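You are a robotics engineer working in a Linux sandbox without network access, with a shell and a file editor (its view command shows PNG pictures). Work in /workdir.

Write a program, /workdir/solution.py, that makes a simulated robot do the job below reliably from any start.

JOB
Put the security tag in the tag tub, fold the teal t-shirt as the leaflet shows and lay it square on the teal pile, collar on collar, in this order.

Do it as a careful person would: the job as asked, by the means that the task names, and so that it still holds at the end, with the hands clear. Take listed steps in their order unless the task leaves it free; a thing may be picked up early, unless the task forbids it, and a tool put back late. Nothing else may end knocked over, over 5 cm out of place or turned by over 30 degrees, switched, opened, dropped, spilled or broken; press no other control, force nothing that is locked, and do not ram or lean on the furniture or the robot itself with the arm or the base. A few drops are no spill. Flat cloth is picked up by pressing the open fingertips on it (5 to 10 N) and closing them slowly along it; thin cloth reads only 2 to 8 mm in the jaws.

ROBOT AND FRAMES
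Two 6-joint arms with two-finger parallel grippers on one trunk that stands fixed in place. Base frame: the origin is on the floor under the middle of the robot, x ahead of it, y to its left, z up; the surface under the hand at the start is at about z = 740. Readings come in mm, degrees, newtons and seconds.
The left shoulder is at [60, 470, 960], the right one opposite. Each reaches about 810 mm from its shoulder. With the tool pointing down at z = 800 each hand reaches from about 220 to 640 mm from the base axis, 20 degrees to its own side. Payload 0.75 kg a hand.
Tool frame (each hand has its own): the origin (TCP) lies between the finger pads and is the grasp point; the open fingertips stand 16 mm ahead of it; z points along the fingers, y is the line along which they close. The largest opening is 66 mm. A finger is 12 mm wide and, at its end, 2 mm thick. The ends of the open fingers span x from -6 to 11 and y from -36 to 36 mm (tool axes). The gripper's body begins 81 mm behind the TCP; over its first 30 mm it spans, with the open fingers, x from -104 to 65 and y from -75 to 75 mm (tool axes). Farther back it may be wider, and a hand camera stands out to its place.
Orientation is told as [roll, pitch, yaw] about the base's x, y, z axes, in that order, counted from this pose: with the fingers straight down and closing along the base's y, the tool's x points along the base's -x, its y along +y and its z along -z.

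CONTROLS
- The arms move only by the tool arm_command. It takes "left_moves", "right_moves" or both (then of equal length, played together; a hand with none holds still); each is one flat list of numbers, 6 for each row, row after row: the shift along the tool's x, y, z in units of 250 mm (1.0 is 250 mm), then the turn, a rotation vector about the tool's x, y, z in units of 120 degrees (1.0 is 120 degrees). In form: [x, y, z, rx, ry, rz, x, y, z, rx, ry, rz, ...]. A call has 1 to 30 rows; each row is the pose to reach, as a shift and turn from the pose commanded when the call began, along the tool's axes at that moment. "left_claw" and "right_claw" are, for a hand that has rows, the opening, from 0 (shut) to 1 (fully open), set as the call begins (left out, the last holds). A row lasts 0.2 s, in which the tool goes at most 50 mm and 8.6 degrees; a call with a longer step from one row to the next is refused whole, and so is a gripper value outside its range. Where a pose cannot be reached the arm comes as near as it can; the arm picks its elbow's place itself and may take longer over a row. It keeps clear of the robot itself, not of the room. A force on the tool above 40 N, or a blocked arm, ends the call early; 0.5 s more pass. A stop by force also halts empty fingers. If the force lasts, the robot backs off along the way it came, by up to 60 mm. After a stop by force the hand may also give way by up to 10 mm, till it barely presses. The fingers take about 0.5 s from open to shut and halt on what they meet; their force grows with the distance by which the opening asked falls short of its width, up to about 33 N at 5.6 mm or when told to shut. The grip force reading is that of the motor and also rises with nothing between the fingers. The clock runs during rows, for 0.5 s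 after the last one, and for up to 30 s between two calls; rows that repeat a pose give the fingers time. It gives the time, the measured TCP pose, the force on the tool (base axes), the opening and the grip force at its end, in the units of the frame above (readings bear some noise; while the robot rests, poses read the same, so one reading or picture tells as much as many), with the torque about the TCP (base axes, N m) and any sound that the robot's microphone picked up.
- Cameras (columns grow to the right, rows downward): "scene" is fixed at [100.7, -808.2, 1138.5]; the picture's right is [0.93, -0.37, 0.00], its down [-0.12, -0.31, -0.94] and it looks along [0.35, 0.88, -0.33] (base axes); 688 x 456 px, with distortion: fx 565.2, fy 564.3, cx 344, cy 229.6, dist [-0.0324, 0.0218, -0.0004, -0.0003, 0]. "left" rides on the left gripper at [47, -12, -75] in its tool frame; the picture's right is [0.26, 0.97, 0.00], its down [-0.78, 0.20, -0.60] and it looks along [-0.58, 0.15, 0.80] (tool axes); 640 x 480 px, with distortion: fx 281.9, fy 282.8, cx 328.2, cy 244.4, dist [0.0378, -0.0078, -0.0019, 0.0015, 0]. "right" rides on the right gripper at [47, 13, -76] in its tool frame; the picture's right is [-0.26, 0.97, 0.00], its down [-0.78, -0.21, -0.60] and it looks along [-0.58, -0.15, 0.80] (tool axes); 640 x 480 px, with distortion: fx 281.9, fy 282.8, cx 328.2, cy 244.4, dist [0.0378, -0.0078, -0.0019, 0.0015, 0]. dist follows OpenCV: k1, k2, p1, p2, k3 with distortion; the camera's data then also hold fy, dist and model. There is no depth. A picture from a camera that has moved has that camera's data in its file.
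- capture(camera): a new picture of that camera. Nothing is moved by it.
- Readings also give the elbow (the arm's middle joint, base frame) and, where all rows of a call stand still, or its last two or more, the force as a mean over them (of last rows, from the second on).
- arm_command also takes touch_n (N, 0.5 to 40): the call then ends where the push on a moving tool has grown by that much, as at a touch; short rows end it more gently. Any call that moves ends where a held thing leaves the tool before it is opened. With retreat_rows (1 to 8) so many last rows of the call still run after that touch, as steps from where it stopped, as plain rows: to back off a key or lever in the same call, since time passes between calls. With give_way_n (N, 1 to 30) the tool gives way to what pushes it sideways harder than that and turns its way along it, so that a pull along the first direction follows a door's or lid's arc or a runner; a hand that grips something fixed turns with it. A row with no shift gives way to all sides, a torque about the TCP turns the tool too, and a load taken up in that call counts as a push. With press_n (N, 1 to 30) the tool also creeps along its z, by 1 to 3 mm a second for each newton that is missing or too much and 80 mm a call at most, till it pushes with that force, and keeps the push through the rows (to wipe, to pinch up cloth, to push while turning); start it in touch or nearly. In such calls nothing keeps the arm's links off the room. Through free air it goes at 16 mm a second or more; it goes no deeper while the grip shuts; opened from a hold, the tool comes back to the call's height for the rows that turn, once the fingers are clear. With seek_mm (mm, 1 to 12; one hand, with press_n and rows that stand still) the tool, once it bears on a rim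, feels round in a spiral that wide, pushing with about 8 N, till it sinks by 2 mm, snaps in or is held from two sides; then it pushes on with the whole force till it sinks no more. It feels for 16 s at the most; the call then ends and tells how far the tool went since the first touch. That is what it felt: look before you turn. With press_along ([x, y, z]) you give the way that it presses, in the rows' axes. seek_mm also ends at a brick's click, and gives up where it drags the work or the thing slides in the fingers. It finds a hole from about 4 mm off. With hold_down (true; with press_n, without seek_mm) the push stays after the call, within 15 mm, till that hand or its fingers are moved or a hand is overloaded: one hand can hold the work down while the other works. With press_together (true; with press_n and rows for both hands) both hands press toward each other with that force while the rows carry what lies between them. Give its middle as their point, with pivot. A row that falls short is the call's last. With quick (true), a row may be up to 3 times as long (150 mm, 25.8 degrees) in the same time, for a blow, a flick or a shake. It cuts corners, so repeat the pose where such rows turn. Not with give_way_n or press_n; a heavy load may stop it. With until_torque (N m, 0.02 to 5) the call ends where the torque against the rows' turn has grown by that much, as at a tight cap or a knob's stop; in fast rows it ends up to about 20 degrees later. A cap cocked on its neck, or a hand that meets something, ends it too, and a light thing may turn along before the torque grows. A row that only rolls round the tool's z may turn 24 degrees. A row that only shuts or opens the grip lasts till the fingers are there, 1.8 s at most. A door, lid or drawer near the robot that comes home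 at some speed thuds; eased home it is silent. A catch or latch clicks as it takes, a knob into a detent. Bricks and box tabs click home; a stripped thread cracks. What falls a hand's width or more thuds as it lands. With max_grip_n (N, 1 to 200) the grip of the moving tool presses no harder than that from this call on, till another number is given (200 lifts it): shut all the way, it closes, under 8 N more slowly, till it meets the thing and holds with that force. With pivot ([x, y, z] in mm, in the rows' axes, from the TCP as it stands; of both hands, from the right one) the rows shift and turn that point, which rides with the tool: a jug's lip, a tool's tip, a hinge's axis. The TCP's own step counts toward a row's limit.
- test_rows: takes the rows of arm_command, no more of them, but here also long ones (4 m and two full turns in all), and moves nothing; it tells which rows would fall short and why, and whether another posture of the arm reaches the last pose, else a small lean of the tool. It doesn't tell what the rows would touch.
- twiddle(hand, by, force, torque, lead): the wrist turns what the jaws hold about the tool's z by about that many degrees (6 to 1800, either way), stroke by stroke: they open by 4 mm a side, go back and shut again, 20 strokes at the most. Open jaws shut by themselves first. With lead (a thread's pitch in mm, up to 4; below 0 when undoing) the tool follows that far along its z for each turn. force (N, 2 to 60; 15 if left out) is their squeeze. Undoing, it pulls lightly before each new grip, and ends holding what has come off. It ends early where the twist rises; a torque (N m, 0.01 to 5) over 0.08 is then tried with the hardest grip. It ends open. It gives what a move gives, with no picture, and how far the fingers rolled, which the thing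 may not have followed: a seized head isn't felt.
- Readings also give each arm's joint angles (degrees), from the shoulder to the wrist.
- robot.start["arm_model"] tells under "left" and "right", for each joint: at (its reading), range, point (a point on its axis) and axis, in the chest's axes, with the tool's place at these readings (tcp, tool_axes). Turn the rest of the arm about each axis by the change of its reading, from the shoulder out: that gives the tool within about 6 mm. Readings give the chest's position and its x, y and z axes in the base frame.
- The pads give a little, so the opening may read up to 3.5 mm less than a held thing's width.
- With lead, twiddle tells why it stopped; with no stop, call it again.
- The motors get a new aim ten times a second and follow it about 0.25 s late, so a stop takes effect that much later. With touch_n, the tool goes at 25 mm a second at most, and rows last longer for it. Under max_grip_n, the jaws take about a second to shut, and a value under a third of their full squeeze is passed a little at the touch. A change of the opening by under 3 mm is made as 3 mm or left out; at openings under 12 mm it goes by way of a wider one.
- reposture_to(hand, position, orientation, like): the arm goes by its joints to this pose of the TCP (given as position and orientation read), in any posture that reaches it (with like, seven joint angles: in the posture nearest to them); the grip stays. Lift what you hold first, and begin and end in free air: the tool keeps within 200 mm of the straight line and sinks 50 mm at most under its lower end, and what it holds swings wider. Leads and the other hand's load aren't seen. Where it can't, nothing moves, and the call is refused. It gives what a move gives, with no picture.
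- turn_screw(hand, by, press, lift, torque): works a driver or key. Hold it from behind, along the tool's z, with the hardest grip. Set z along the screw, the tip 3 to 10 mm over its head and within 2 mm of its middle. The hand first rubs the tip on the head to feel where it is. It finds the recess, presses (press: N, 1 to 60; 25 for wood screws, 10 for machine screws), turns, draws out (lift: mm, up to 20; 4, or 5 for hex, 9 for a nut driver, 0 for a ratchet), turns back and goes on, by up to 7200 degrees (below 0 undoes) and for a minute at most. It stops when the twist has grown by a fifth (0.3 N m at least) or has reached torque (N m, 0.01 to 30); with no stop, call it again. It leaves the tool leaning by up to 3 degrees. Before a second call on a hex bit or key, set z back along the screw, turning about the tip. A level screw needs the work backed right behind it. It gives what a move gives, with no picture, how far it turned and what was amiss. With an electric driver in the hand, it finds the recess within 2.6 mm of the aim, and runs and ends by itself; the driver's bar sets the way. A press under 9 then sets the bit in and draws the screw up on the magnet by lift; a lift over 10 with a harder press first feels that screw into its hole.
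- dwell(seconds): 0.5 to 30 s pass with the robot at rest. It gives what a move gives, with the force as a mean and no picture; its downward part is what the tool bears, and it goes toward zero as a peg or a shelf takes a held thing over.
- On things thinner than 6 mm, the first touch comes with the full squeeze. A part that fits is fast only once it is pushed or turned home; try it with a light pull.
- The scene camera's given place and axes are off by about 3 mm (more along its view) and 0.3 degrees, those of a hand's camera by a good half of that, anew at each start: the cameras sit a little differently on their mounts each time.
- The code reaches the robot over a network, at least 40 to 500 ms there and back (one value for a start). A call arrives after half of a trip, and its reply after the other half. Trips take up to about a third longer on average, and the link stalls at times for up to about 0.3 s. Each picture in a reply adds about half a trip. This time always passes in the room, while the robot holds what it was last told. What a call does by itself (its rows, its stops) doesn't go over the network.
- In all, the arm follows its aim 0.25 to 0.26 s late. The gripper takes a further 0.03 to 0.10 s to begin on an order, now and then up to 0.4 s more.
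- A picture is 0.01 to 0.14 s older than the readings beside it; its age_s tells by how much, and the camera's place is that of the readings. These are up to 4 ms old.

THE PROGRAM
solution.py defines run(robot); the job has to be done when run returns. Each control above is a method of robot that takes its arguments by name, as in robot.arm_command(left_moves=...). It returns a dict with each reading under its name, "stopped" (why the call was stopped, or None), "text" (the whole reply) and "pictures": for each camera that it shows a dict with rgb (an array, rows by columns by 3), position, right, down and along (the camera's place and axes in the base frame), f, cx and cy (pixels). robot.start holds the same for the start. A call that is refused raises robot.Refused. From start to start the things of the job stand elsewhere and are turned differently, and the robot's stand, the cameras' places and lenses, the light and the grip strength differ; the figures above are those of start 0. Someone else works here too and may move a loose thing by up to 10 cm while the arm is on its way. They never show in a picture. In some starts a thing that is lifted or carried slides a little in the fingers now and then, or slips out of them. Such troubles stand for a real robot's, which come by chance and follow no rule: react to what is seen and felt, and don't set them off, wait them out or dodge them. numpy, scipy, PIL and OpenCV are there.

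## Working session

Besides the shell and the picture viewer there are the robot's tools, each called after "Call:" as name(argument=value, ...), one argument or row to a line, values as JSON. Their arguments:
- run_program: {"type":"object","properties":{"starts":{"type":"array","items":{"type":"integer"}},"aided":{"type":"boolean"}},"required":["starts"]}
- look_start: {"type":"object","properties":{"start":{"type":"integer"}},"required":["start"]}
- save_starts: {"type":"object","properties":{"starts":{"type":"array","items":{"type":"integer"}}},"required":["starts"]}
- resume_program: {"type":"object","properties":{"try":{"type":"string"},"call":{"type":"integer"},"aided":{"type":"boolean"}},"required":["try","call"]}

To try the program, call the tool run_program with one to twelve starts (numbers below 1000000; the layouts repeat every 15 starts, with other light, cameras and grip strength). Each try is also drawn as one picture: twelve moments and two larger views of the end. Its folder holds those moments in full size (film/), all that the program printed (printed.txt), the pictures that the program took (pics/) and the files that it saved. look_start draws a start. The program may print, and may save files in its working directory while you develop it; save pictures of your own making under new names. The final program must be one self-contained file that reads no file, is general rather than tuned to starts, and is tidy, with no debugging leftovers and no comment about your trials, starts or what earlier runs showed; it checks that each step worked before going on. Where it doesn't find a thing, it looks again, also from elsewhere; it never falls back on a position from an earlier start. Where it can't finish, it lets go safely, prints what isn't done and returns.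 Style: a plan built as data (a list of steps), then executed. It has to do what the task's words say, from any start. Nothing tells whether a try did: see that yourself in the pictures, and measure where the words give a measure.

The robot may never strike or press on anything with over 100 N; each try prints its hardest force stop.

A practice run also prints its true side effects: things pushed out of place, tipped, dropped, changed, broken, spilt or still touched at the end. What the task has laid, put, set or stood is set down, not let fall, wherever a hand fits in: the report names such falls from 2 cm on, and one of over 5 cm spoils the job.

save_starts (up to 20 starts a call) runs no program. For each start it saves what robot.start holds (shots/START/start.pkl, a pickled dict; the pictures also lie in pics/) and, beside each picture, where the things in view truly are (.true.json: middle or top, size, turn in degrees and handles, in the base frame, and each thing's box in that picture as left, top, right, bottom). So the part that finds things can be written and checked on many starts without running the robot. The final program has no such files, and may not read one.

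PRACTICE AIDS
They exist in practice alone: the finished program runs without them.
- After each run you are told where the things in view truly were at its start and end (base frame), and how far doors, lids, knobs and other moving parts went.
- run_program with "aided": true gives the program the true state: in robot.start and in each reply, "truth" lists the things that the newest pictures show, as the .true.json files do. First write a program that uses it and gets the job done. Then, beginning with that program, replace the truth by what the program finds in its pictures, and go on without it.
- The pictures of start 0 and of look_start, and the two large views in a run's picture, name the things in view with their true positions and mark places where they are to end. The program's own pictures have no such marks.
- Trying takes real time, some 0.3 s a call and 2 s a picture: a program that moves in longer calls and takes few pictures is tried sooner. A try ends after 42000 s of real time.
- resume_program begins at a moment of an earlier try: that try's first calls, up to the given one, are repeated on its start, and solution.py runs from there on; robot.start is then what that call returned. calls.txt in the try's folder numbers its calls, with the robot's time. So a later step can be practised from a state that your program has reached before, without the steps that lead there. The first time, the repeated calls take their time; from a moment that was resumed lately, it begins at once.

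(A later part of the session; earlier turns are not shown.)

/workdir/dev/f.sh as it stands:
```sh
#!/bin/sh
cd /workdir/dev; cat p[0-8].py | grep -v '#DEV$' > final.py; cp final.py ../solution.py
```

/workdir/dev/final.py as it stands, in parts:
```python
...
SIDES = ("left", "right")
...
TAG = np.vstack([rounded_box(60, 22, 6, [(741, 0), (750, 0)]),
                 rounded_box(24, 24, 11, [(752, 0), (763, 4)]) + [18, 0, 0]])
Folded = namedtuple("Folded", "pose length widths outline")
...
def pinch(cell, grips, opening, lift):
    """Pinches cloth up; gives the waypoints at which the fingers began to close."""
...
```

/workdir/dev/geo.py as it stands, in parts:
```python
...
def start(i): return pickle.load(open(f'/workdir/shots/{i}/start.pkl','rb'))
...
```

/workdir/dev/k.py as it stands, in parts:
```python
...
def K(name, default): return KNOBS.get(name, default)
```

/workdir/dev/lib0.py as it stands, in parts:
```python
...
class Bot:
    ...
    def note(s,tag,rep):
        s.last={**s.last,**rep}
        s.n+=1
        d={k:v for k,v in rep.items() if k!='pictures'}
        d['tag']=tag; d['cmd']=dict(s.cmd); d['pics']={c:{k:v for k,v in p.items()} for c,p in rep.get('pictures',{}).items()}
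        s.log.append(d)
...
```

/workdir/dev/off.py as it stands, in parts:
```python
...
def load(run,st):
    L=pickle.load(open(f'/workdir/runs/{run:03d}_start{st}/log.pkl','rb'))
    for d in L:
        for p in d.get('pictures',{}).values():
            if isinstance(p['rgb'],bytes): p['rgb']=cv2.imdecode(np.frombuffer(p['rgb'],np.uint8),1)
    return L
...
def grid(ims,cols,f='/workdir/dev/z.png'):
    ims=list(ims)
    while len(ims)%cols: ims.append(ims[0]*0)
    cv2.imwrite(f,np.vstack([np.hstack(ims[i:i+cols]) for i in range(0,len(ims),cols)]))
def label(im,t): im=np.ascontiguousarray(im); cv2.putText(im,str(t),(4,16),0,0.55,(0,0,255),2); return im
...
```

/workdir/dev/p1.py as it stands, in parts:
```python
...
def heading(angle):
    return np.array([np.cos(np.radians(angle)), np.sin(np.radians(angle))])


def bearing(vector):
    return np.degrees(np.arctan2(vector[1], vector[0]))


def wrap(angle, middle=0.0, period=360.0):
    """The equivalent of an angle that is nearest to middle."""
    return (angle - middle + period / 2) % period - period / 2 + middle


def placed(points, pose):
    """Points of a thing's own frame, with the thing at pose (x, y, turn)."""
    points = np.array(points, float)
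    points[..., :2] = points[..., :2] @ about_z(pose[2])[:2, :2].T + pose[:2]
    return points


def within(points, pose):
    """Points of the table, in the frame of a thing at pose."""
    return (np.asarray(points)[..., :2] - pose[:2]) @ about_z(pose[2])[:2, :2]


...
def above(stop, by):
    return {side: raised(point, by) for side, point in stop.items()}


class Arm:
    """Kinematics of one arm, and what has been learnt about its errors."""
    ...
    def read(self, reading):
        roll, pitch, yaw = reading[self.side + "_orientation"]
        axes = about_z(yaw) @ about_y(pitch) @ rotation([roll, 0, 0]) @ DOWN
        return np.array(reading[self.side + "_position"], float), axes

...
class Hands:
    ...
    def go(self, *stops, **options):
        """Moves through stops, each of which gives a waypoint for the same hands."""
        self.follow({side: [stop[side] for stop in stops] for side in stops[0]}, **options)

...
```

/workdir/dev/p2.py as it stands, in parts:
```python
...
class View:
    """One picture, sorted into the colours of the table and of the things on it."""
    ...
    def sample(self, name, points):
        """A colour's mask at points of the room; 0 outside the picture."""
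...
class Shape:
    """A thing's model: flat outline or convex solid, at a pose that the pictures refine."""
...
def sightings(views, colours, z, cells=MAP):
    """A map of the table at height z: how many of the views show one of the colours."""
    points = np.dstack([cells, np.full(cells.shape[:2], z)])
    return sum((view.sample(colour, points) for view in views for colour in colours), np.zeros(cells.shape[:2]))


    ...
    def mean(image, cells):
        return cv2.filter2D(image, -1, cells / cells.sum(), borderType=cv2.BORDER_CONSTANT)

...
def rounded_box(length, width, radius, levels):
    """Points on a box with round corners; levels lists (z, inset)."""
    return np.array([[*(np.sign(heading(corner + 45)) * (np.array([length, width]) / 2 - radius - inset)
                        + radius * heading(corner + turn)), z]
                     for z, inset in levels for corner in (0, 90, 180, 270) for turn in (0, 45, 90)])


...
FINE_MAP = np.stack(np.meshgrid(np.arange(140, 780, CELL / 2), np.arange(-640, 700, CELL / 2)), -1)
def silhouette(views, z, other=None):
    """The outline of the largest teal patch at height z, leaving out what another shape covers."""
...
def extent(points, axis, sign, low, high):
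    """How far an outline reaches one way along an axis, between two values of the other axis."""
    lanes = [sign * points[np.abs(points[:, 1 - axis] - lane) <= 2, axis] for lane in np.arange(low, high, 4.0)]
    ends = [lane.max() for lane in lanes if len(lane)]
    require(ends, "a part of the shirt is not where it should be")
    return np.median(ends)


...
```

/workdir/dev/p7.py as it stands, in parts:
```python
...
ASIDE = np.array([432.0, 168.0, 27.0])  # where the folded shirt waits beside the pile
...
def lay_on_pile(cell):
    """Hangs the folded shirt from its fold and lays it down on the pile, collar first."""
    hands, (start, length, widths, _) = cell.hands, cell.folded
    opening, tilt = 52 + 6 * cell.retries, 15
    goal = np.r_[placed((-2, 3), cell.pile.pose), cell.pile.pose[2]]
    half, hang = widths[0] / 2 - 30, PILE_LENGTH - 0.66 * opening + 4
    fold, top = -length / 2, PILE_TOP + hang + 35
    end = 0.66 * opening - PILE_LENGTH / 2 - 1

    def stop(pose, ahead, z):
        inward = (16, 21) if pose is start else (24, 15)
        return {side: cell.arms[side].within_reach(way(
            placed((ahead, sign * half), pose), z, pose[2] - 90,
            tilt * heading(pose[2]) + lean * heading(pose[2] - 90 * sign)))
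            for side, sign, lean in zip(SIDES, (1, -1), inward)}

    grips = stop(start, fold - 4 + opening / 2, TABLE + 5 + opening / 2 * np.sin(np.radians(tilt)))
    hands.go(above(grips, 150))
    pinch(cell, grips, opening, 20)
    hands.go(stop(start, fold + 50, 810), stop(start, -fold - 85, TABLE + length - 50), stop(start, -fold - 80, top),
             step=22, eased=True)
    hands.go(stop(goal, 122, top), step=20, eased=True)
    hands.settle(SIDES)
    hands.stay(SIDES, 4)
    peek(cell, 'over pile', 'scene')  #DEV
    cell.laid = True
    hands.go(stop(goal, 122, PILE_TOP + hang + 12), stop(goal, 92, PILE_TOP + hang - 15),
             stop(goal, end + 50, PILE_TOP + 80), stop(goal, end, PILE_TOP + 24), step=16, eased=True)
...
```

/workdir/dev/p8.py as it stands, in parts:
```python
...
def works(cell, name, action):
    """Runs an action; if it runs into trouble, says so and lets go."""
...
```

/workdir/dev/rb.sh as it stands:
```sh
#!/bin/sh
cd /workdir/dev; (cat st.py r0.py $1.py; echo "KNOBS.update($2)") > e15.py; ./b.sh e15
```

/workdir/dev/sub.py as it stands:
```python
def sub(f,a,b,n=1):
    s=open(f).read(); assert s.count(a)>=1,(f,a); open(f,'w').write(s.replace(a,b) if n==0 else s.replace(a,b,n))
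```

```bash
cd /workdir/dev && cat > s21.py <<'E'
from off import *
import glob
out=[]
for run in map(int,sys.argv[1:]):
    for p in sorted(glob.glob(f'../runs/{run:03d}_start*')):
        try: L=pickle.load(open(p+'/log.pkl','rb'))
        except Exception: continue
        F={}; row={'run':run,'st':int(p.split('start')[1])}; met=False
        for i,d in enumerate(L):
            for t in d.get('truth',[]):
                if 'folded' in t['name']: F[round((t['centre'][2]-750)/21)]=t
                if 'own_corners' in t: T=t
            tags=d.get('tags',[])
            if 'ov met' in tags: met=True; row['met']=T; row['met_n']=d['n']
            if met and d['call']=='arm_command' and d['args'].get('left_claw')==0 and 'grips' not in row:
                row['grips']={h:d[h+'_dbg']['aim'] for h in S.SIDES}; row['widths']=[L[i+1][h+'_grip_width'] for h in S.SIDES]
            if 'over pile' in tags:
                row['hang']=T; e=[x for x in L[:i] if x['call']=='arm_command'][-1]; row['hands']={h:e[h+'_dbg']['aim'] for h in S.SIDES}; row['hang_n']=d['n']
            if 'ov laid' in tags and 'laid' not in row: row['laid']=T; row['P']=np.array([*F[2]['centre'][:2],F[2]['yaw']+90])
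        if 'laid' in row: out.append(row)
pickle.dump(out,open('lay.pkl','wb'))
def frame(g): return np.r_[(g['left'][:2]+g['right'][:2])/2,S.bearing(g['left']-g['right'])-90]
for r in out:
    G=frame(r['grips']); H=frame(r['hands']); w=lambda T,k,P:S.within(np.array(T[k],float),P)
    print(r['run'],r['st'],'met neck',w(r['met'],'neck',G),'ctr',w(r['met'],'centre',G),'| hang neck',w(r['hang'],'neck',H)[1].round(),'ctr',w(r['hang'],'centre',H)[1].round(),'| H in P',S.within(H,r['P'])[1].round(),round(S.wrap(H[2]-r['P'][2]),1),'| laid neck',w(r['laid'],'neck',H)[1].round(),'ctr',w(r['laid'],'centre',H)[1].round(),'inP',w(r['laid'],'neck',r['P'])[1].round(),r['widths'])
E
python3 s21.py 35 36 38 56
```

```text
35 15 met neck [201.9   1.5] ctr [84.7  0.2] | hang neck -15.0 ctr -9.0 | H in P 9.0 2.2 | laid neck -7.0 ctr -4.0 inP 2.0 [6.8, 6.1]
35 17 met neck [198.   28.6] ctr [80.4  3.6] | hang neck 9.0 ctr -1.0 | H in P 4.0 1.8 | laid neck 24.0 ctr 3.0 inP 28.0 [7.7, 6.1]
35 22 met neck [210.2   8.4] ctr [87.1 -5.9] | hang neck -15.0 ctr -17.0 | H in P 10.0 1.2 | laid neck 0.0 ctr -12.0 inP 11.0 [7.2, 6.1]
35 24 met neck [187.9  20.1] ctr [81.2  0.7] | hang neck 10.0 ctr -5.0 | H in P 7.0 2.3 | laid neck 20.0 ctr -4.0 inP 26.0 [7.1, 5.9]
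35 25 met neck [205.3  -9.1] ctr [83.2 -5.5] | hang neck -25.0 ctr -10.0 | H in P 9.0 2.1 | laid neck -8.0 ctr -5.0 inP 0.0 [7.0, 6.2]
35 26 met neck [190.3   0.7] ctr [75.3  6.6] | hang neck -5.0 ctr 3.0 | H in P 7.0 1.8 | laid neck 2.0 ctr 3.0 inP 8.0 [8.6, 6.1]
35 27 met neck [191.6  10.7] ctr [84.3 -3.1] | hang neck -5.0 ctr -9.0 | H in P 9.0 1.5 | laid neck 10.0 ctr -6.0 inP 19.0 [6.4, 6.0]
35 28 met neck [183.   -0.9] ctr [83.5 -6.4] | hang neck -29.0 ctr -13.0 | H in P 9.0 1.6 | laid neck -20.0 ctr -10.0 inP -12.0 [5.7, 6.8]
35 29 met neck [201.9   3.8] ctr [84.4 -2.2] | hang neck -11.0 ctr -10.0 | H in P 10.0 1.7 | laid neck -3.0 ctr -7.0 inP 7.0 [7.5, 6.0]
35 33 met neck [200.6  -6.1] ctr [89.4 -0.2] | hang neck -16.0 ctr -13.0 | H in P 10.0 2.2 | laid neck -10.0 ctr -9.0 inP -1.0 [6.9, 6.6]
35 34 met neck [205.1  14.3] ctr [86.2  1.4] | hang neck -2.0 ctr -4.0 | H in P 11.0 3.0 | laid neck 4.0 ctr -4.0 inP 15.0 [6.6, 6.0]
35 35 met neck [208.    7.1] ctr [90.2  0.8] | hang neck -4.0 ctr -6.0 | H in P 9.0 2.4 | laid neck 5.0 ctr -5.0 inP 14.0 [7.0, 5.8]
36 30 met neck [192.2 -13.7] ctr [81.7  0.5] | hang neck -40.0 ctr -4.0 | H in P 0.0 -0.3 | laid neck -31.0 ctr 2.0 inP -30.0 [6.4, 6.4]
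36 31 met neck [187.9   6. ] ctr [76.9 -0.7] | hang neck -3.0 ctr -8.0 | H in P 3.0 -0.2 | laid neck 1.0 ctr -7.0 inP 4.0 [7.4, 6.0]
36 32 met neck [205.7   2.5] ctr [83.2  1. ] | hang neck -21.0 ctr -9.0 | H in P -3.0 -1.2 | laid neck -2.0 ctr -5.0 inP -5.0 [7.0, 6.2]
36 37 met neck [185.4   2. ] ctr [83.1 -2.5] | hang neck -14.0 ctr -15.0 | H in P 2.0 -0.9 | laid neck -3.0 ctr -10.0 inP -0.0 [6.7, 6.1]
36 38 met neck [187.2  -6.9] ctr [74.8  3.5] | hang neck -4.0 ctr -4.0 | H in P 0.0 -0.6 | laid neck -0.0 ctr 1.0 inP 0.0 [8.4, 7.0]
36 39 met neck [197.8   5.9] ctr [83.4 -4.8] | hang neck -11.0 ctr -12.0 | H in P 0.0 -0.7 | laid neck -4.0 ctr -10.0 inP -4.0 [6.9, 7.8]
36 40 met neck [210.9   8.7] ctr [84.9  2. ] | hang neck -18.0 ctr -6.0 | H in P 1.0 -0.5 | laid neck -7.0 ctr -5.0 inP -6.0 [6.7, 8.1]
36 41 met neck [197.3 -11.2] ctr [76.4  1.8] | hang neck -9.0 ctr -1.0 | H in P -5.0 -2.3 | laid neck 9.0 ctr 0.0 inP 4.0 [9.7, 5.9]
36 42 met neck [188.5  11.2] ctr [76.4 -0.9] | hang neck -1.0 ctr -10.0 | H in P -1.0 -1.5 | laid neck 1.0 ctr -9.0 inP 1.0 [7.0, 7.7]
36 44 met neck [194.5 -28. ] ctr [82.5 -7.4] | hang neck -43.0 ctr -18.0 | H in P 5.0 -0.5 | laid neck -28.0 ctr -14.0 inP -23.0 [6.1, 6.5]
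36 49 met neck [206.5   9. ] ctr [87.8  0.5] | hang neck -9.0 ctr -10.0 | H in P 2.0 -0.3 | laid neck -13.0 ctr -8.0 inP -11.0 [8.4, 6.5]
38 36 met neck [187.6 -14.3] ctr [79.9 -3.6] | hang neck -14.0 ctr -10.0 | H in P 5.0 1.0 | laid neck -12.0 ctr -9.0 inP -7.0 [9.2, 6.5]
38 43 met neck [205.8  -3.3] ctr [87.3 -3.5] | hang neck -11.0 ctr -5.0 | H in P 5.0 0.5 | laid neck -11.0 ctr -9.0 inP -6.0 [6.5, 8.7]
38 45 met neck [206.7   2.2] ctr [84.9 -1.2] | hang neck -18.0 ctr -9.0 | H in P 3.0 0.4 | laid neck -12.0 ctr -7.0 inP -9.0 [6.5, 6.2]
38 46 met neck [198.   -6.5] ctr [85.7 -4.5] | hang neck -14.0 ctr -10.0 | H in P 7.0 0.5 | laid neck 3.0 ctr -5.0 inP 10.0 [6.5, 7.3]
38 47 met neck [200.   1.] ctr [81.4  0.3] | hang neck -13.0 ctr -5.0 | H in P 3.0 0.5 | laid neck -8.0 ctr -3.0 inP -6.0 [8.0, 7.0]
38 48 met neck [207.   -4.3] ctr [85.8  2. ] | hang neck -11.0 ctr -4.0 | H in P 3.0 0.6 | laid neck -10.0 ctr -4.0 inP -7.0 [7.5, 6.4]
38 50 met neck [201.1 -11.3] ctr [86.7 -5.1] | hang neck -6.0 ctr -7.0 | H in P 5.0 1.0 | laid neck -12.0 ctr -9.0 inP -7.0 [7.2, 6.5]
38 52 met neck [208.2  -6. ] ctr [87.  -6.4] | hang neck -21.0 ctr -11.0 | H in P 4.0 0.4 | laid neck -4.0 ctr -7.0 inP -0.0 [6.5, 6.2]
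38 53 met neck [195.   11.7] ctr [80.1  0.9] | hang neck -16.0 ctr -9.0 | H in P -1.0 -0.3 | laid neck -14.0 ctr -8.0 inP -15.0 [6.7, 6.7]
38 54 met neck [192.5  -4.3] ctr [80.1 -2.6] | hang neck -1.0 ctr -6.0 | H in P 5.0 0.8 | laid neck 10.0 ctr -4.0 inP 15.0 [6.2, 6.2]
38 55 met neck [195.3   5.5] ctr [81.3 -0.3] | hang neck -10.0 ctr -7.0 | H in P 2.0 0.6 | laid neck 12.0 ctr -7.0 inP 13.0 [8.4, 5.6]
38 56 met neck [164.8  10.3] ctr [75.4  2.1] | hang neck 2.0 ctr -3.0 | H in P 4.0 1.1 | laid neck 13.0 ctr -2.0 inP 17.0 [7.8, 8.3]
56 60 met neck [202.5  -9.8] ctr [83.7  0.7] | hang neck -31.0 ctr -9.0 | H in P 3.0 0.3 | laid neck -22.0 ctr -4.0 inP -19.0 [6.8, 7.2]
56 61 met neck [197.8   2.4] ctr [82.8 -6.3] | hang neck -15.0 ctr -13.0 | H in P 6.0 0.4 | laid neck -2.0 ctr -11.0 inP 4.0 [7.2, 7.0]
56 62 met neck [198.4  -1. ] ctr [83.2  1.4] | hang neck -15.0 ctr -6.0 | H in P -2.0 -0.4 | laid neck -7.0 ctr -5.0 inP -8.0 [7.4, 7.1]
56 63 met neck [198.9 -15.2] ctr [85.8 -2.2] | hang neck -46.0 ctr -10.0 | H in P 2.0 0.1 | laid neck -36.0 ctr -9.0 inP -34.0 [7.2, 8.6]
56 64 met neck [200.1 -10.4] ctr [87.6 -2.8] | hang neck -25.0 ctr -12.0 | H in P 7.0 1.0 | laid neck -32.0 ctr -11.0 inP -25.0 [7.1, 6.8]
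56 65 met neck [204.7  -3. ] ctr [87.4 -4.9] | hang neck -30.0 ctr -14.0 | H in P 6.0 0.6 | laid neck -25.0 ctr -13.0 inP -19.0 [5.6, 5.9]
56 66 met neck [196.9   5.5] ctr [83.9 -1.3] | hang neck -33.0 ctr -15.0 | H in P 5.0 0.5 | laid neck -14.0 ctr -9.0 inP -10.0 [5.8, 6.3]
56 67 met neck [189.6  -8.3] ctr [82.6 -6.1] | hang neck -59.0 ctr -21.0 | H in P 1.0 -1.1 | laid neck -42.0 ctr -13.0 inP -40.0 [6.7, 7.3]
56 68 met neck [201.9  16.3] ctr [84.7  3.3] | hang neck -25.0 ctr -10.0 | H in P 4.0 0.4 | laid neck -16.0 ctr -5.0 inP -13.0 [6.4, 7.9]
56 72 met neck [197.1  -1.8] ctr [80.7 -0.4] | hang neck -23.0 ctr -5.0 | H in P 4.0 0.5 | laid neck -21.0 ctr -6.0 inP -18.0 [6.2, 6.2]
56 73 met neck [204.2  -8.2] ctr [82.7 -1.5] | hang neck 1.0 ctr -2.0 | H in P 1.0 -0.3 | laid neck 1.0 ctr -3.0 inP 2.0 [7.0, 7.0]
56 74 met neck [205.2  -4.6] ctr [85.7 -6.2] | hang neck -24.0 ctr -17.0 | H in P 6.0 0.4 | laid neck -20.0 ctr -16.0 inP -13.0 [8.2, 6.3]
```

```bash
cd /workdir/dev && cat > s22.py <<'E'
from off import *
out=pickle.load(open('lay.pkl','rb'))
def frame(g): return np.r_[(g['left'][:2]+g['right'][:2])/2,S.bearing(g['left']-g['right'])-90]
for r in out:
    L=pickle.load(open(f"../runs/{r['run']:03d}_start{r['st']}/log.pkl",'rb'))
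    d=[d for d in L if d.get('n')==r['hang_n']][0]; p=d['pictures']['scene']; p['rgb']=cv2.imdecode(np.frombuffer(p['rgb'],np.uint8),1); r['pic']=p; r['H']=frame(r['hands'])
pickle.dump(out,open('lay2.pkl','wb'))
E
python3 s22.py; cat > s23.py <<'E'
from off import *
out=pickle.load(open('lay2.pkl','rb')); ims=[]
for r in out:
    if not (r['run']==56 or r['st'] in (17,24,30,44,41,56)): continue
    v=S.View(r['pic'],np.zeros(6)); v.masks['rgb']=r['pic']['rgb'][:,:,::-1].copy(); top=r['hands']['left'][2]
    Z,Y=np.meshgrid(np.arange(top+30,top-260,-1.3),np.arange(150,-150,-1.3),indexing='ij'); w=lambda k:S.within(np.array(r['hang'][k],float),r['H'])
    im=v.sample('rgb',S.placed(np.dstack([0*Y,Y,Z]),r['H'])).astype(np.uint8)
    ims.append(label(im,f"{r['st']} {w('neck')[1]:.0f} {S.within(np.array(r['laid']['neck'],float),r['H'])[1]:.0f}")); print(r['st'],w('neck'),w('centre'),w('own_corners').ravel(),top-r['hang']['neck'][2])
grid(ims,6)
E
python3 s23.py
```

```text
17 [52.9  8.6] [14.5 -1.2] [ 23.2  19.3  -2.7 -39.8  30.3 -78.1  30.7 -24.8] 181.68000000000006
24 [27.4 10.3] [ 9.4 -5. ] [  4.2   7.6  -9.3 -44.8  15.9 -77.4  16.9 -25.3] 187.68000000000006
30 [ 27.1 -39.8] [11.7 -3.6] [  3.4   9.8   6.8 -42.4  -9.9 -31.2  17.3  35.9] 185.68000000000006
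41 [24.7 -8.8] [ 5.1 -1.3] [ -0.9  39.4 -16.1 -40.4   8.7 -62.6  23.  -22. ] 192.68000000000006
44 [ 39.6 -43. ] [ 10.3 -18. ] [  4.6  24.3  12.4 -56.8 -11.6 -53.8  26.8 -56.2] 186.68000000000006
56 [24.9  2. ] [ 4.1 -3.3] [  3.   22.2  -8.6 -22.9   5.7 -73.6  24.8 -33.9] 195.68000000000006
60 [ 27.8 -31.1] [ 8.4 -8.8] [ -7.1   5.5   2.  -30.3  14.9 -77.8   0.1  52.9] 186.68000000000006
61 [ 33.9 -14.7] [  9.5 -13.2] [ 13.2  10.7  -1.6 -40.2  11.2 -88.5  32.5 -39.1] 185.68000000000006
62 [ 20.9 -15.2] [12.1 -6.5] [ -3.3  -3.1   0.1 -36.5  -1.3 -50.8  32.3 -31.2] 193.68000000000006
63 [ 32.7 -46.1] [11.2 -9.8] [  0.9  -1.   -4.2 -35.8   0.3 -50.8  22.3 -60.2] 190.68000000000006
64 [ 30.7 -25.5] [ 11.1 -11.7] [  4.   16.5  -2.3 -50.    5.2 -75.9  31.1 -44.1] 189.68000000000006
65 [ 37.4 -30.1] [ 14.9 -13.8] [  5.4  22.3  -6.2 -43.9   1.  -52.6  24.1 -21.7] 194.68000000000006
66 [ 33.3 -33.2] [  9.5 -15. ] [  3.7  23.5  -4.  -54.6  15.5 -97.9  28.  -35.6] 190.68000000000006
67 [ 38.9 -58.5] [ 14.2 -21. ] [  8.8   8.4  13.6 -54.4  11.  -73.1  29.6 -58.6] 176.68000000000006
68 [ 34.  -25.2] [11.2 -9.9] [  1.8   7.7  14.  -68.6  -8.3 -37.   20.9 -55.7] 192.68000000000006
72 [ 18.  -22.5] [ 6.3 -4.8] [ -5.8   5.8   4.5 -58.6  -7.8 -43.8  16.6 -24.3] 189.68000000000006
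73 [27.3  1.4] [15.  -2.1] [  6.7  14.4   2.5 -29.4  19.7 -86.5  26.4 -18.8] 186.68000000000006
74 [ 35.4 -23.9] [ 11.2 -17.3] [  2.5   6.8  -5.  -49.6   5.5 -90.   15.6 -23.5] 193.68000000000006
```

View /workdir/dev/z.png

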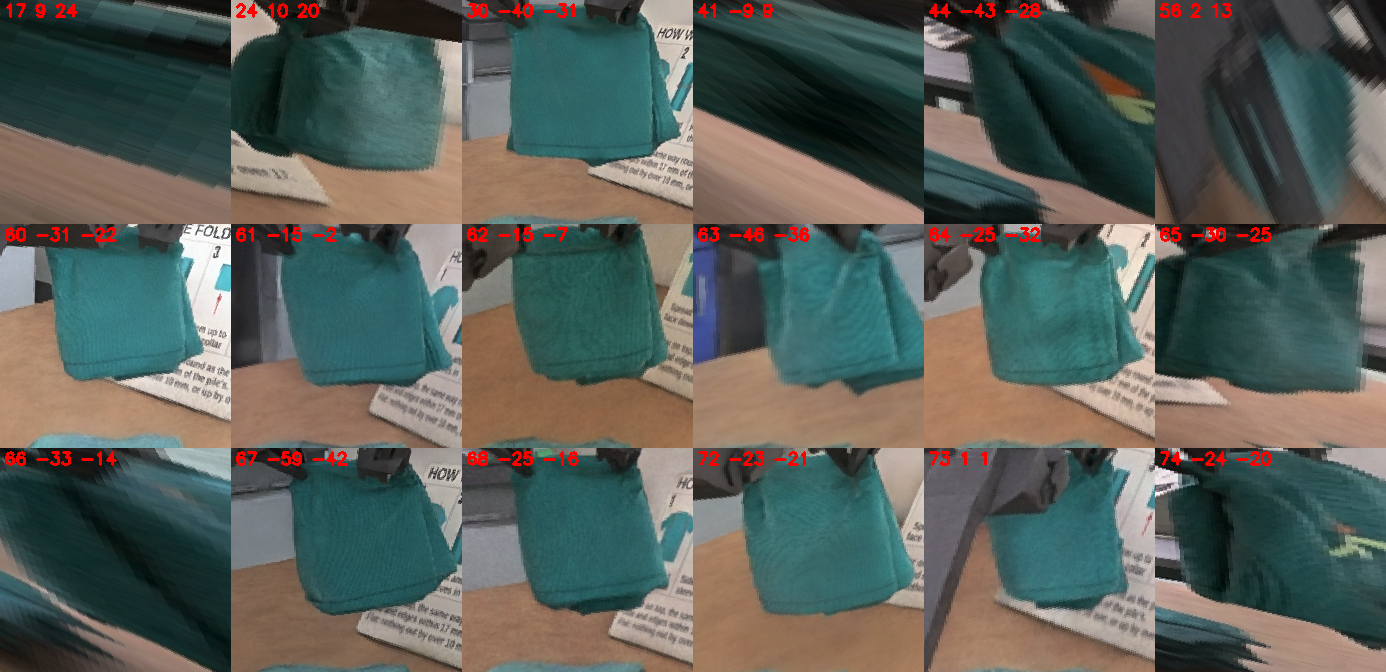

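```bash
cd /workdir/dev && cat > s24.py <<'E'
from off import *
out=pickle.load(open('lay2.pkl','rb'))
def frame(g): return np.r_[(g['left'][:2]+g['right'][:2])/2,S.bearing(g['left']-g['right'])-90]
def one(r):
    L=pickle.load(open(f"../runs/{r['run']:03d}_start{r['st']}/log.pkl",'rb'))
    arms={h:S.Arm(h,L[0]) for h in S.SIDES}; V=[]
    for d in L:
        if 'left_position' in d: last=d
        for h in S.SIDES:
            if h+'_dbg' in d: arms[h].offsets[:]=d[h+'_dbg']['offsets']
        if r['met_n']-2<=d.get('n',0)<r['met_n']:
            for c,p in d['pictures'].items():
                p['rgb']=cv2.imdecode(np.frombuffer(p['rgb'],np.uint8),1); V.append(S.View(p,np.zeros(6),arms.get(c),last))
    G=frame(r['grips']); pile=S.Shape('teal',S.PILE,r['P']); o=S.silhouette(V,752,pile); pts=S.within(o,G)
    car=[]
    for v in V:
        m=S.sightings([v],['orange'],765,S.FINE_MAP)>0; q=S.within(S.FINE_MAP[m],G); q=q[(np.abs(q[:,1])<55)&(q[:,0]>-10)&(q[:,0]<160)]; car.append(q)
    return dict(pts=pts,car=car,G=G)
from multiprocessing import Pool
with Pool(4) as P: R=P.map(one,out)
for r,x in zip(out,R): r.update(x); del r['pic']
pickle.dump(out,open('lay3.pkl','wb'))
E
python3 s24.py; cat > s25.py <<'E'
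from off import *
import itertools
out=pickle.load(open('lay3.pkl','rb')); X=[];Y=[]
for r in out:
    p=r['pts']; e=S.extent; q=max(r['car'],key=len); c=q.mean(0); u=np.linalg.svd(q-c)[2][0]
    f=dict(back=e(p,0,-1,40,72)-e(p,0,-1,-72,-40),front=e(p,0,1,44,72)-e(p,0,1,-72,-44),carY=c[1],carA=S.wrap(S.bearing(u),0,180),carX=c[0],
      fl=e(p,1,1,140,180),fr=e(p,1,-1,140,180),bl=e(p,1,1,-10,30),br=e(p,1,-1,-10,30),neck=S.within(np.array(r['met']['neck'],float),r['G'])[1],new=r['run']==56,wl=r['widths'][0],wr=r['widths'][1],turn=r['P'][2],px=r['P'][0],gturn=r['G'][2])
    X.append(list(f.values())); Y.append([S.within(np.array(r['laid']['neck'],float),r['H'])[1],S.within(np.array(r['hang']['neck'],float),r['H'])[1]])
X=np.array(X,float);Y=np.array(Y); N=list(f); new=X[:,N.index('new')]>0
for i,n in enumerate(N): print(n,'old %.1f new %.1f sd %.1f'%(X[~new,i].mean(),X[new,i].mean(),X[:,i].std()),'corr',np.corrcoef(X[:,i],Y[:,0])[0,1].round(2),np.corrcoef(X[:,i],Y[:,1])[0,1].round(2))
print(Y.std(0),Y[new].std(0),Y[~new].std(0),Y[new].mean(0),Y[~new].mean(0))
for k in (1,2,3,4):
    res=[]
    for c in itertools.combinations(range(len(N)),k):
        A=np.c_[X[:,c],np.ones(len(X))]; Hh=A@np.linalg.pinv(A); e=(Y[:,0]-Hh@Y[:,0])/(1-np.diag(Hh)); res.append((e.std().round(1),[N[i] for i in c],np.linalg.lstsq(A,Y[:,0],rcond=None)[0].round(2).tolist()))
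    res.sort()
    for x in res[:3]+[x for x in res if not {'neck','new','wl','wr'}&set(x[1])][:2]: print(*x)
E
python3 s25.py
```

```text
back old 6.2 new -1.3 sd 7.1 corr 0.62 0.63
front old -4.7 new -1.5 sd 9.5 corr -0.27 -0.25
carY old 1.8 new nan sd nan corr nan nan
carA old -3.0 new -6.6 sd 4.5 corr 0.57 0.54
carX old 72.5 new nan sd nan corr nan nan
fl old 83.7 new 79.3 sd 7.3 corr 0.56 0.57
fr old 81.2 new 81.7 sd 6.8 corr -0.26 -0.28
bl old 90.0 new 89.1 sd 3.7 corr 0.04 0.01
br old 90.9 new 90.8 sd 4.2 corr 0.25 0.27
neck old 1.3 new -3.2 sd 10.3 corr 0.6 0.56
new old 0.0 new 1.0 sd 0.4 corr -0.52 -0.48
wl old 7.2 new 6.8 sd 0.9 corr 0.32 0.37
wr old 6.6 new 7.0 sd 0.8 corr -0.28 -0.2
turn old 28.1 new 29.4 sd 11.8 corr -0.2 -0.32
px old 442.6 new 445.9 sd 29.8 corr -0.26 -0.37
gturn old 26.4 new 23.5 sd 3.3 corr -0.18 -0.24
[14.  13.8] [12.5 14.6] [11.7 11.1] [-19.8 -27.1] [ -3.  -11.8]/workdir/dev/s25.py:5: RuntimeWarning: Mean of empty slice.
  p=r['pts']; e=S.extent; q=max(r['car'],key=len); c=q.mean(0); u=np.linalg.svd(q-c)[2][0]
numpy/_core/_methods.py:136: RuntimeWarning: invalid value encountered in divide
  ret = um.true_divide(
Traceback (most recent call last):
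  File "/workdir/dev/s25.py", line 15, in <module>
    A=np.c_[X[:,c],np.ones(len(X))]; Hh=A@np.linalg.pinv(A); e=(Y[:,0]-Hh@Y[:,0])/(1-np.diag(Hh)); res.append((e.std().round(1),[N[i] for i in c],np.linalg.lstsq(A,Y[:,0],rcond=None)[0].round(2).tolist()))
                                          ~~~~~~~~~~~~~~^^^
numpy.linalg.LinAlgError: SVD did not converge
```

```bash
cd /workdir/dev && sed -i 's/^X=np.array(X,float);/X=np.nan_to_num(np.array(X,float));/' s25.py && python3 s25.py 2>/dev/null | tail -22; python3 - <<'E'
import pickle
print([(r['st'],[len(q) for q in r['car']]) for r in pickle.load(open('lay3.pkl','rb'))])
E
```

```text
gturn old 26.4 new 23.5 sd 3.3 corr -0.18 -0.24
[14.  13.8] [12.5 14.6] [11.7 11.1] [-19.8 -27.1] [ -3.  -11.8]
11.4 ['back'] [1.22, -12.58]
11.8 ['neck'] [0.82, -7.44]
12.1 ['fl'] [1.07, -95.91]
11.4 ['back'] [1.22, -12.58]
12.1 ['fl'] [1.07, -95.91]
9.3 ['back', 'neck'] [1.02, 0.66, -11.79]
10.2 ['back', 'carY'] [1.05, 1.18, -12.98]
10.3 ['neck', 'new'] [0.71, -13.67, -3.93]
10.2 ['back', 'carY'] [1.05, 1.18, -12.98]
10.7 ['back', 'carA'] [0.91, 1.16, -6.74]
8.9 ['back', 'neck', 'new'] [0.8, 0.63, -8.01, -8.82]
9.1 ['back', 'carA', 'neck'] [0.88, 0.62, 0.57, -8.8]
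9.1 ['back', 'carY', 'neck'] [0.97, 0.63, 0.52, -12.17]
10.1 ['back', 'carY', 'px'] [0.95, 1.25, -0.06, 15.21]
10.2 ['back', 'carY', 'fl'] [0.88, 1.06, 0.3, -37.14]
8.8 ['back', 'carY', 'neck', 'new'] [0.79, 0.5, 0.52, -6.99, -9.51]
8.9 ['back', 'carA', 'neck', 'new'] [0.72, 0.49, 0.56, -7.22, -6.73]
8.9 ['back', 'neck', 'new', 'px'] [0.73, 0.63, -8.4, -0.05, 12.14]
10.1 ['back', 'carY', 'fl', 'px'] [0.75, 1.12, 0.35, -0.07, -8.55]
10.2 ['back', 'carY', 'carA', 'px'] [0.8, 0.95, 0.69, -0.07, 21.96]
[(15, [163, 69]), (17, [120, 121]), (22, [227, 73]), (24, [202, 4]), (25, [154, 95]), (26, [136, 50]), (27, [197, 35]), (28, [123, 9]), (29, [139, 37]), (33, [160, 17]), (34, [150, 98]), (35, [168, 36]), (30, [191, 19]), (31, [184, 109]), (32, [147, 0]), (37, [160, 25]), (38, [180, 0]), (39, [198, 0]), (40, [160, 79]), (41, [206, 44]), (42, [153, 0]), (44, [203, 42]), (49, [197, 22]), (36, [124, 41]), (43, [92, 85]), (45, [167, 6]), (46, [108, 0]), (47, [201, 0]), (48, [216, 90]), (50, [177, 4]), (52, [90, 0]), (53, [182, 36]), (54, [160, 58]), (55, [178, 28]), (56, [144, 0]), (60, [0, 0]), (61, [101, 0]), (62, [92, 0]), (63, [196, 112]), (64, [151, 61]), (65, [209, 0]), (66, [161, 25]), (67, [198, 38]), (68, [206, 74]), (72, [164, 29]), (73, [77, 0]), (74, [162, 31])]
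```

```bash
cd /workdir/dev && grep -l 'STATES = ' *.py; cat mkst.py 2>/dev/null; cat r14.py r13.py; grep -n -B8 'ov met' ../runs/056_start63/notes.txt | cut -c1-120
```

```text
e15.py
mk.py
mk2.py
st.py
def trial(cell):
    cell.folded = Folded(np.array([350, 0, -90.]), 229, 0, None)
    for f in (survey, see_packet, draw_aside, see_packet_aside, fetch_pile, see_both, lay_on_pile, see_shirt_on_pile): works(cell, 'a', f)
def trial(cell):
    hands, pose = cell.hands, cell.pile.pose
    peek(cell, 'a', 'scene')
    for u, v in ((30, -25), (0, -25), (-30, -25), (15, 0)):
        p = cell.arms['right'].within_reach(way(placed((u, v), pose), PILE_TOP + 12, pose[2]))
        hands.go({'right': raised(p, 60)}, opening=24); hands.settle(['right'])
        hands.go({'right': p}, step=12); hands.go({'right': raised(p, 60)})
        peek(cell, 'a', 'scene')
239-121 t=204.6 w=1965 l n=12 at=[ 299.   127.  1091.1   -0.3    0.1   -0.3] miss=[ 1.1  2.9 -1.1] F=[-5.2 10.3 -8. ] g=
240-121 t=204.6 w=1965 r n=12 at=[ 333.1 -132.1 1093.8   20.5    0.7   -1.2] miss=[-2.9  1.8 -3.7] F=[ -7.8 -11.   -7. ]
241-122 capture {'camera': 'left'}
242-123 capture {'camera': 'right'}
243-124 capture {'camera': 'scene'}
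244-    SHIRT [[474.0, 206.0, 750.0], [504.0, 157.0, 751.0], [459.0, 125.0, 749.0], [463.0, 128.0, 765.0]] neck [533.0, 
245-   find teal 24 [412. -96.  18.] 0.89
246-   pile [ 413.6 -101.3   23.1] 238 [[416, -104, 23], [419, -99, 25], [417, -99, 23]]
247:#### ov met
```

```bash
cd /workdir/dev && cat mk.py; cat mk2.py
```

```text
"""state for resumed tries: mk.py RUN TAG STARTS -> st.py"""
from off import *
import re
run=int(sys.argv[1]); name=sys.argv[2].replace('_',' '); D={}
for st in map(int,sys.argv[3:]):
    L=pickle.load(open(f'/workdir/runs/{run:03d}_start{st}/log.pkl','rb')); o={}
    for d in L:
        for h in S.SIDES:
            if h+'_dbg' in d: o[h]=d[h+'_dbg']['offsets'].round(3).tolist()
        if d['call']=='arm_command': n=d['n']; key=np.round(d['right_position']+d['left_position'] if isinstance(d['left_position'],list) else np.r_[d['right_position'],d['left_position']],1).tolist()
        if name in d.get('tags',[]): break
    T=open(f'/workdir/runs/{run:03d}_start{st}/notes.txt').read().split('#### '+name)[0]
    g=lambda p,i=-1:[float(x) for x in re.findall(r'\n   '+p+r' \[(.*?)\]',T)[i].split()]
    D[st]=dict(key=key,off=o,pile=g('pile'),home=g('meet',0),tub=g('tub')); print(st,n)
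open('st.py','w').write('STATES = '+repr(D)+'\n')
"""mk2.py BACK RUN:START ... : state at the overhead look that is BACK-th from the last"""
from m1 import *
D={}
for a in sys.argv[2:]:
    run,st=map(int,a.split(':')); cell,P,view=load(run,st)
    k=[i+4 for i,(p,q) in enumerate(zip(P[7:],P[8:])) if p[1]=='left' and q[1]=='right' and 1150<p[2]['position'][2]<1190 and -215<q[2]['position'][1]][-int(sys.argv[1])]
    if sys.argv[1]=='1': k=next(i for i in range(k+5,len(P)) if P[i][1]=='right')-3
    n=[int(l.split()[0]) for l in open(f'/workdir/runs/{run:03d}_start{st}/calls.txt') if 'capture' in l][k]-1
    t=float(open(f'/workdir/runs/{run:03d}_start{st}/calls.txt').read().split('\n')[n-1].split()[1])
    D[st]=dict(t=t,off={h:a.offsets.round(3).tolist() for h,a in cell.arms.items()},mounts={h:m.round(3).tolist() for h,m in cell.mounts.items()},pile=cell.pile.pose.round(1).tolist(),tub=cell.tub.pose.round(1).tolist()); print(run,st,n,t)
open('st.py','w').write('STATES = '+repr(D)+'\n')
```

```bash
cd /workdir/dev && cat > mk3.py <<'E'
"""mk3.py RUN TAG STARTS -> st.py (dev runs)"""
from off import *
import re
run=int(sys.argv[1]); name=sys.argv[2].replace('_',' '); D={}
for st in map(int,sys.argv[3:]):
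    L=pickle.load(open(f'/workdir/runs/{run:03d}_start{st}/log.pkl','rb')); o={}
    for d in L:
        for h in S.SIDES:
            if h+'_dbg' in d: o[h]=d[h+'_dbg']['offsets'].round(3).tolist()
        if d['call']=='arm_command': n=d['n']; t=d['time']
        if name in d.get('tags',[]): break
    T=open(f'/workdir/runs/{run:03d}_start{st}/notes.txt').read().split('#### '+name)[0]
    g=lambda p,i=-1:[float(x) for x in re.findall(r'\n   '+p+r' \[(.*?)\]',T)[i].split()]
    D[st]=dict(t=t,off=o,mounts={c:[0]*6 for c in ('left','right','scene')},pile=g('pile'),home=g('pile',0),tub=g('tub')); print(st,n,t)
open('st.py','w').write('STATES = '+repr(D)+'\n')
E
python3 mk3.py 56 ov_met 60 63 64 67 68 73 74 61
PYTHONPATH=. python3 - <<'E'
from sub import sub
sub('p7.py','(start, length, widths, _) = cell.hands','(start, length, widths, outline) = cell.hands')
sub('p7.py','''    hands.go(above(grips, 150))
    pinch(cell, grips, opening, 20)
''','''    # The shirt hangs straight when the left hand takes a little more of the fold than the right one.
    right, left = (extent(within(outline, start), 0, -1, *lane) for lane in ((-72, -40), (40, 72)))
    note('   back', left - right)  #DEV
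    for side, sign in zip(SIDES, (1, -1)):
        grips[side][:2] += sign * np.clip((right + K('more', 10) - left) / 2, -8, 8) * heading(start[2])
    hands.go(above(grips, 150))
    pinch(cell, grips, opening, 20)
''')
E
cat > r16.py <<'E'
def trial(cell):
    o = placed(rounded_box(229, 189, 8, [(0, 0)]), ASIDE)[:, :2]
    cell.folded = Folded(ASIDE.copy(), 229, 0, o)
    for f in (see_both, lay_on_pile, see_shirt_on_pile): works(cell, 'a', f)
E
./rb.sh r16 ""
```

```text
60 116 216.1
63 121 204.6
64 134 245.4
67 116 228.5
68 134 211.0
73 129 229.4
74 123 219.4
61 125 240.0
```

Call:
resume_program(
  try="056_start63",
  call=121,
  aided=true,
)

```text
start 63: the program ran to its end; ended at 238 s after 18 calls; force stops 0; side effects: wj pile was pushed out of place; picture: runs/057_start63/film.png
truly, at the start (base frame, mm): security tag middle [327.0, 425.0, 751.0], turned 36.0 degrees; tag tub top [269.0, -329.0, 744.0], turned -92.0 degrees; teal t-shirt middle [442.0, 114.0, 744.0], its own corners (two of the hem, then the upper outer ends) [[229.0, 269.0, 746.0], [533.0, 138.0, 747.0], [569.0, -137.0, 743.0], [474.0, 356.0, 741.0]], the middle of its top edge [607.0, 126.0, 742.0], 75% lying open; tag tub middle [269.0, -329.0, 760.0], turned -92.0 degrees; folded teal t-shirt middle [500.0, -337.0, 792.0], turned -68.0 degrees; folded teal t-shirt middle [503.0, -334.0, 771.0], turned -67.0 degrees; folded teal t-shirt middle [501.0, -340.0, 750.0], turned -69.0 degrees
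truly, at the end (base frame, mm): security tag middle [267.0, -331.0, 755.0], turned 43.0 degrees; tag tub top [269.0, -329.0, 744.0], turned -92.0 degrees; teal t-shirt middle [411.0, -107.0, 816.0], its own corners (two of the hem, then the upper outer ends) [[462.0, -78.0, 818.0], [499.0, -137.0, 812.0], [462.0, -154.0, 814.0], [459.0, -132.0, 831.0]], the middle of its top edge [522.0, -71.0, 805.0], 28% lying open; folded teal t-shirt middle [417.0, -99.0, 792.0], turned -67.0 degrees; folded teal t-shirt middle [419.0, -99.0, 771.0], turned -65.0 degrees; folded teal t-shirt middle [416.0, -104.0, 750.0], turned -67.0 degrees; tag tub middle [269.0, -329.0, 760.0], turned -92.0 degrees
```

Call:
resume_program(
  try="056_start67",
  call=116,
  aided=true,
)

```text
start 67: the program ran to its end; ended at 270 s after 18 calls; force stops 0; side effects: wj pile was pushed out of place; picture: runs/058_start67/film.png
truly, at the start (base frame, mm): security tag middle [335.0, 353.0, 751.0], turned 105.0 degrees; tag tub top [326.0, -330.0, 744.0], turned -89.0 degrees; teal t-shirt middle [489.0, 132.0, 744.0], its own corners (two of the hem, then the upper outer ends) [[277.0, 289.0, 746.0], [580.0, 155.0, 747.0], [613.0, -121.0, 742.0], [524.0, 374.0, 741.0]], the middle of its top edge [654.0, 142.0, 742.0], 75% lying open; tag tub middle [326.0, -330.0, 760.0], turned -89.0 degrees; folded teal t-shirt middle [558.0, -319.0, 792.0], turned -107.0 degrees; folded teal t-shirt middle [563.0, -319.0, 771.0], turned -106.0 degrees; folded teal t-shirt middle [556.0, -321.0, 750.0], turned -109.0 degrees
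truly, at the end (base frame, mm): security tag middle [326.0, -333.0, 755.0], turned 141.0 degrees; tag tub top [326.0, -330.0, 744.0], turned -89.0 degrees; teal t-shirt middle [504.0, -103.0, 816.0], its own corners (two of the hem, then the upper outer ends) [[538.0, -32.0, 810.0], [586.0, -80.0, 807.0], [569.0, -109.0, 812.0], [576.0, -68.0, 819.0]], the middle of its top edge [594.0, -33.0, 804.0], 29% lying open; folded teal t-shirt middle [510.0, -97.0, 792.0], turned -49.0 degrees; folded teal t-shirt middle [512.0, -97.0, 771.0], turned -49.0 degrees; folded teal t-shirt middle [512.0, -103.0, 750.0], turned -51.0 degrees; tag tub middle [326.0, -330.0, 760.0], turned -89.0 degrees
```

Call:
resume_program(
  try="056_start64",
  call=134,
  aided=true,
)

```text
start 64: the program ran to its end; ended at 283 s after 18 calls; force stops 0; side effects: wj pile was pushed out of place; picture: runs/059_start64/film.png
truly, at the start (base frame, mm): security tag middle [333.0, 396.0, 751.0], turned -28.0 degrees; tag tub top [350.0, -366.0, 744.0], turned -90.0 degrees; teal t-shirt middle [464.0, 99.0, 744.0], its own corners (two of the hem, then the upper outer ends) [[240.0, 238.0, 746.0], [554.0, 129.0, 747.0], [609.0, -143.0, 743.0], [479.0, 343.0, 741.0]], the middle of its top edge [628.0, 122.0, 742.0], 75% lying open; tag tub middle [350.0, -366.0, 760.0], turned -90.0 degrees; folding leaflet middle [762.0, 54.0, 873.0], turned -88.0 degrees
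truly, at the end (base frame, mm): security tag middle [347.0, -369.0, 755.0], turned 44.0 degrees; tag tub top [350.0, -366.0, 744.0], turned -90.0 degrees; teal t-shirt middle [442.0, -98.0, 817.0], its own corners (two of the hem, then the upper outer ends) [[490.0, -50.0, 815.0], [527.0, -96.0, 810.0], [530.0, -127.0, 811.0], [477.0, -116.0, 835.0]], the middle of its top edge [538.0, -28.0, 806.0], 28% lying open; folded teal t-shirt middle [448.0, -98.0, 792.0], turned -56.0 degrees; folded teal t-shirt middle [448.0, -97.0, 771.0], turned -53.0 degrees; folded teal t-shirt middle [447.0, -103.0, 750.0], turned -56.0 degrees; tag tub middle [350.0, -366.0, 760.0], turned -90.0 degrees
```

Call:
resume_program(
  try="056_start73",
  call=129,
  aided=true,
)

```text
start 73: the program ran to its end; ended at 267 s after 18 calls; force stops 0; side effects: wj pile was pushed out of place; picture: runs/060_start73/film.png
truly, at the start (base frame, mm): security tag middle [369.0, 287.0, 751.0], turned -70.0 degrees; tag tub top [227.0, -449.0, 744.0], turned -94.0 degrees; teal t-shirt middle [419.0, 25.0, 744.0], its own corners (two of the hem, then the upper outer ends) [[209.0, 185.0, 746.0], [510.0, 47.0, 747.0], [539.0, -230.0, 743.0], [457.0, 266.0, 741.0]], the middle of its top edge [584.0, 33.0, 742.0], 76% lying open; folded teal t-shirt middle [460.0, -386.0, 792.0], turned -95.0 degrees; folded teal t-shirt middle [465.0, -384.0, 771.0], turned -94.0 degrees; folded teal t-shirt middle [459.0, -392.0, 750.0], turned -97.0 degrees; tag tub middle [227.0, -449.0, 760.0], turned -94.0 degrees; folding leaflet middle [766.0, 49.0, 873.0], turned -94.0 degrees
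truly, at the end (base frame, mm): security tag middle [219.0, -453.0, 755.0], turned 43.0 degrees; teal t-shirt middle [423.0, -109.0, 814.0], its own corners (two of the hem, then the upper outer ends) [[469.0, -75.0, 813.0], [510.0, -126.0, 810.0], [503.0, -164.0, 814.0], [491.0, -95.0, 818.0]], the middle of its top edge [534.0, -63.0, 804.0], 31% lying open; folded teal t-shirt middle [428.0, -103.0, 792.0], turned -67.0 degrees; folded teal t-shirt middle [431.0, -102.0, 771.0], turned -65.0 degrees; folded teal t-shirt middle [428.0, -107.0, 750.0], turned -67.0 degrees
```

```bash
cd /workdir/dev && grep -E '^   back|overhang|TROUBLE|STATE' ../runs/05[789]*/notes.txt ../runs/060*/notes.txt; python3 s16.py ov_laid 4 57:63 58:67 59:64 60:73
```

```text
../runs/057_start63/notes.txt:STATE 63 204.6
../runs/057_start63/notes.txt:   back -6.275930720244034
../runs/057_start63/notes.txt:   overhang 11.19888610781338 864.0
../runs/058_start67/notes.txt:STATE 67 228.5
../runs/058_start67/notes.txt:   back -16.988600107619476
../runs/058_start67/notes.txt:   overhang 7.406134103997928 928.0
../runs/059_start64/notes.txt:STATE 64 245.4
../runs/059_start64/notes.txt:   back -6.241235507488298
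../runs/059_start64/notes.txt:   overhang 4.4026713995734355 784.0
../runs/060_start73/notes.txt:STATE 73 229.4
../runs/060_start73/notes.txt:   back 4.280868075305179
../runs/060_start73/notes.txt:   overhang 10.067423824940889 752.0
63 ov laid [-111  -80] [  96 -107] [103  79] [-99  85] neck [108. -15.] W 192 top 35.0 pile [417 -99  23] low [-3. -4.  0.]
67 ov laid [-116  -71] [  93 -102] [96 94] [-100   86] neck [105.  -7.] W 196 top 34.0 pile [510 -97  41] low [-2. -6. -2.]
64 ov laid [-102  -77] [110 -89] [102  95] [-103   87] neck [114.   8.] W 184 top 38.0 pile [448 -98  34] low [-4. -4.  0.]
73 ov laid [-103  -95] [117 -83] [ 88 103] [-110   90] neck [113.  -5.] W 198 top 31.0 pile [ 428 -103   23] low [-2. -4.  0.]
```

View /workdir/dev/z.png

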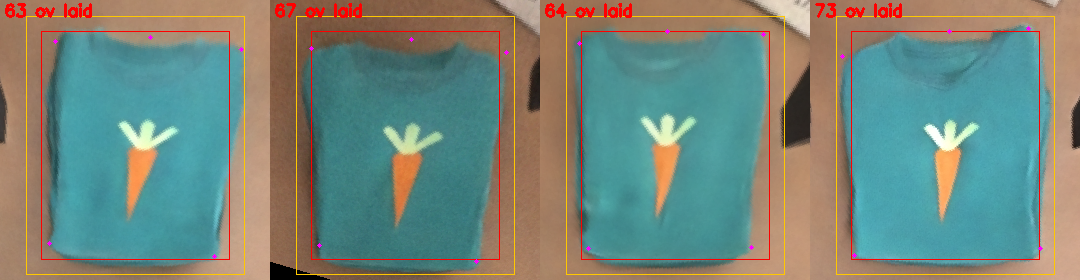

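```bash
cd /workdir/dev && PYTHONPATH=. python3 - <<'E'
from sub import sub
sub('p7.py',"K('more', 10)",'10')
sub('p7.py','placed((-2, 3), cell.pile.pose)','placed((-1, 4), cell.pile.pose)')
E
./f.sh; grep -nE '\bK\(|note\(|peek\(| tag\(|piles\(' final.py; awk 'length>120' final.py; python3 -m pyflakes final.py 2>&1 | head; python3 -c "import final"; wc -l final.py; cp final.py final_061.py
```

```text
python3.13: No module named pyflakes
1310 final.py
```

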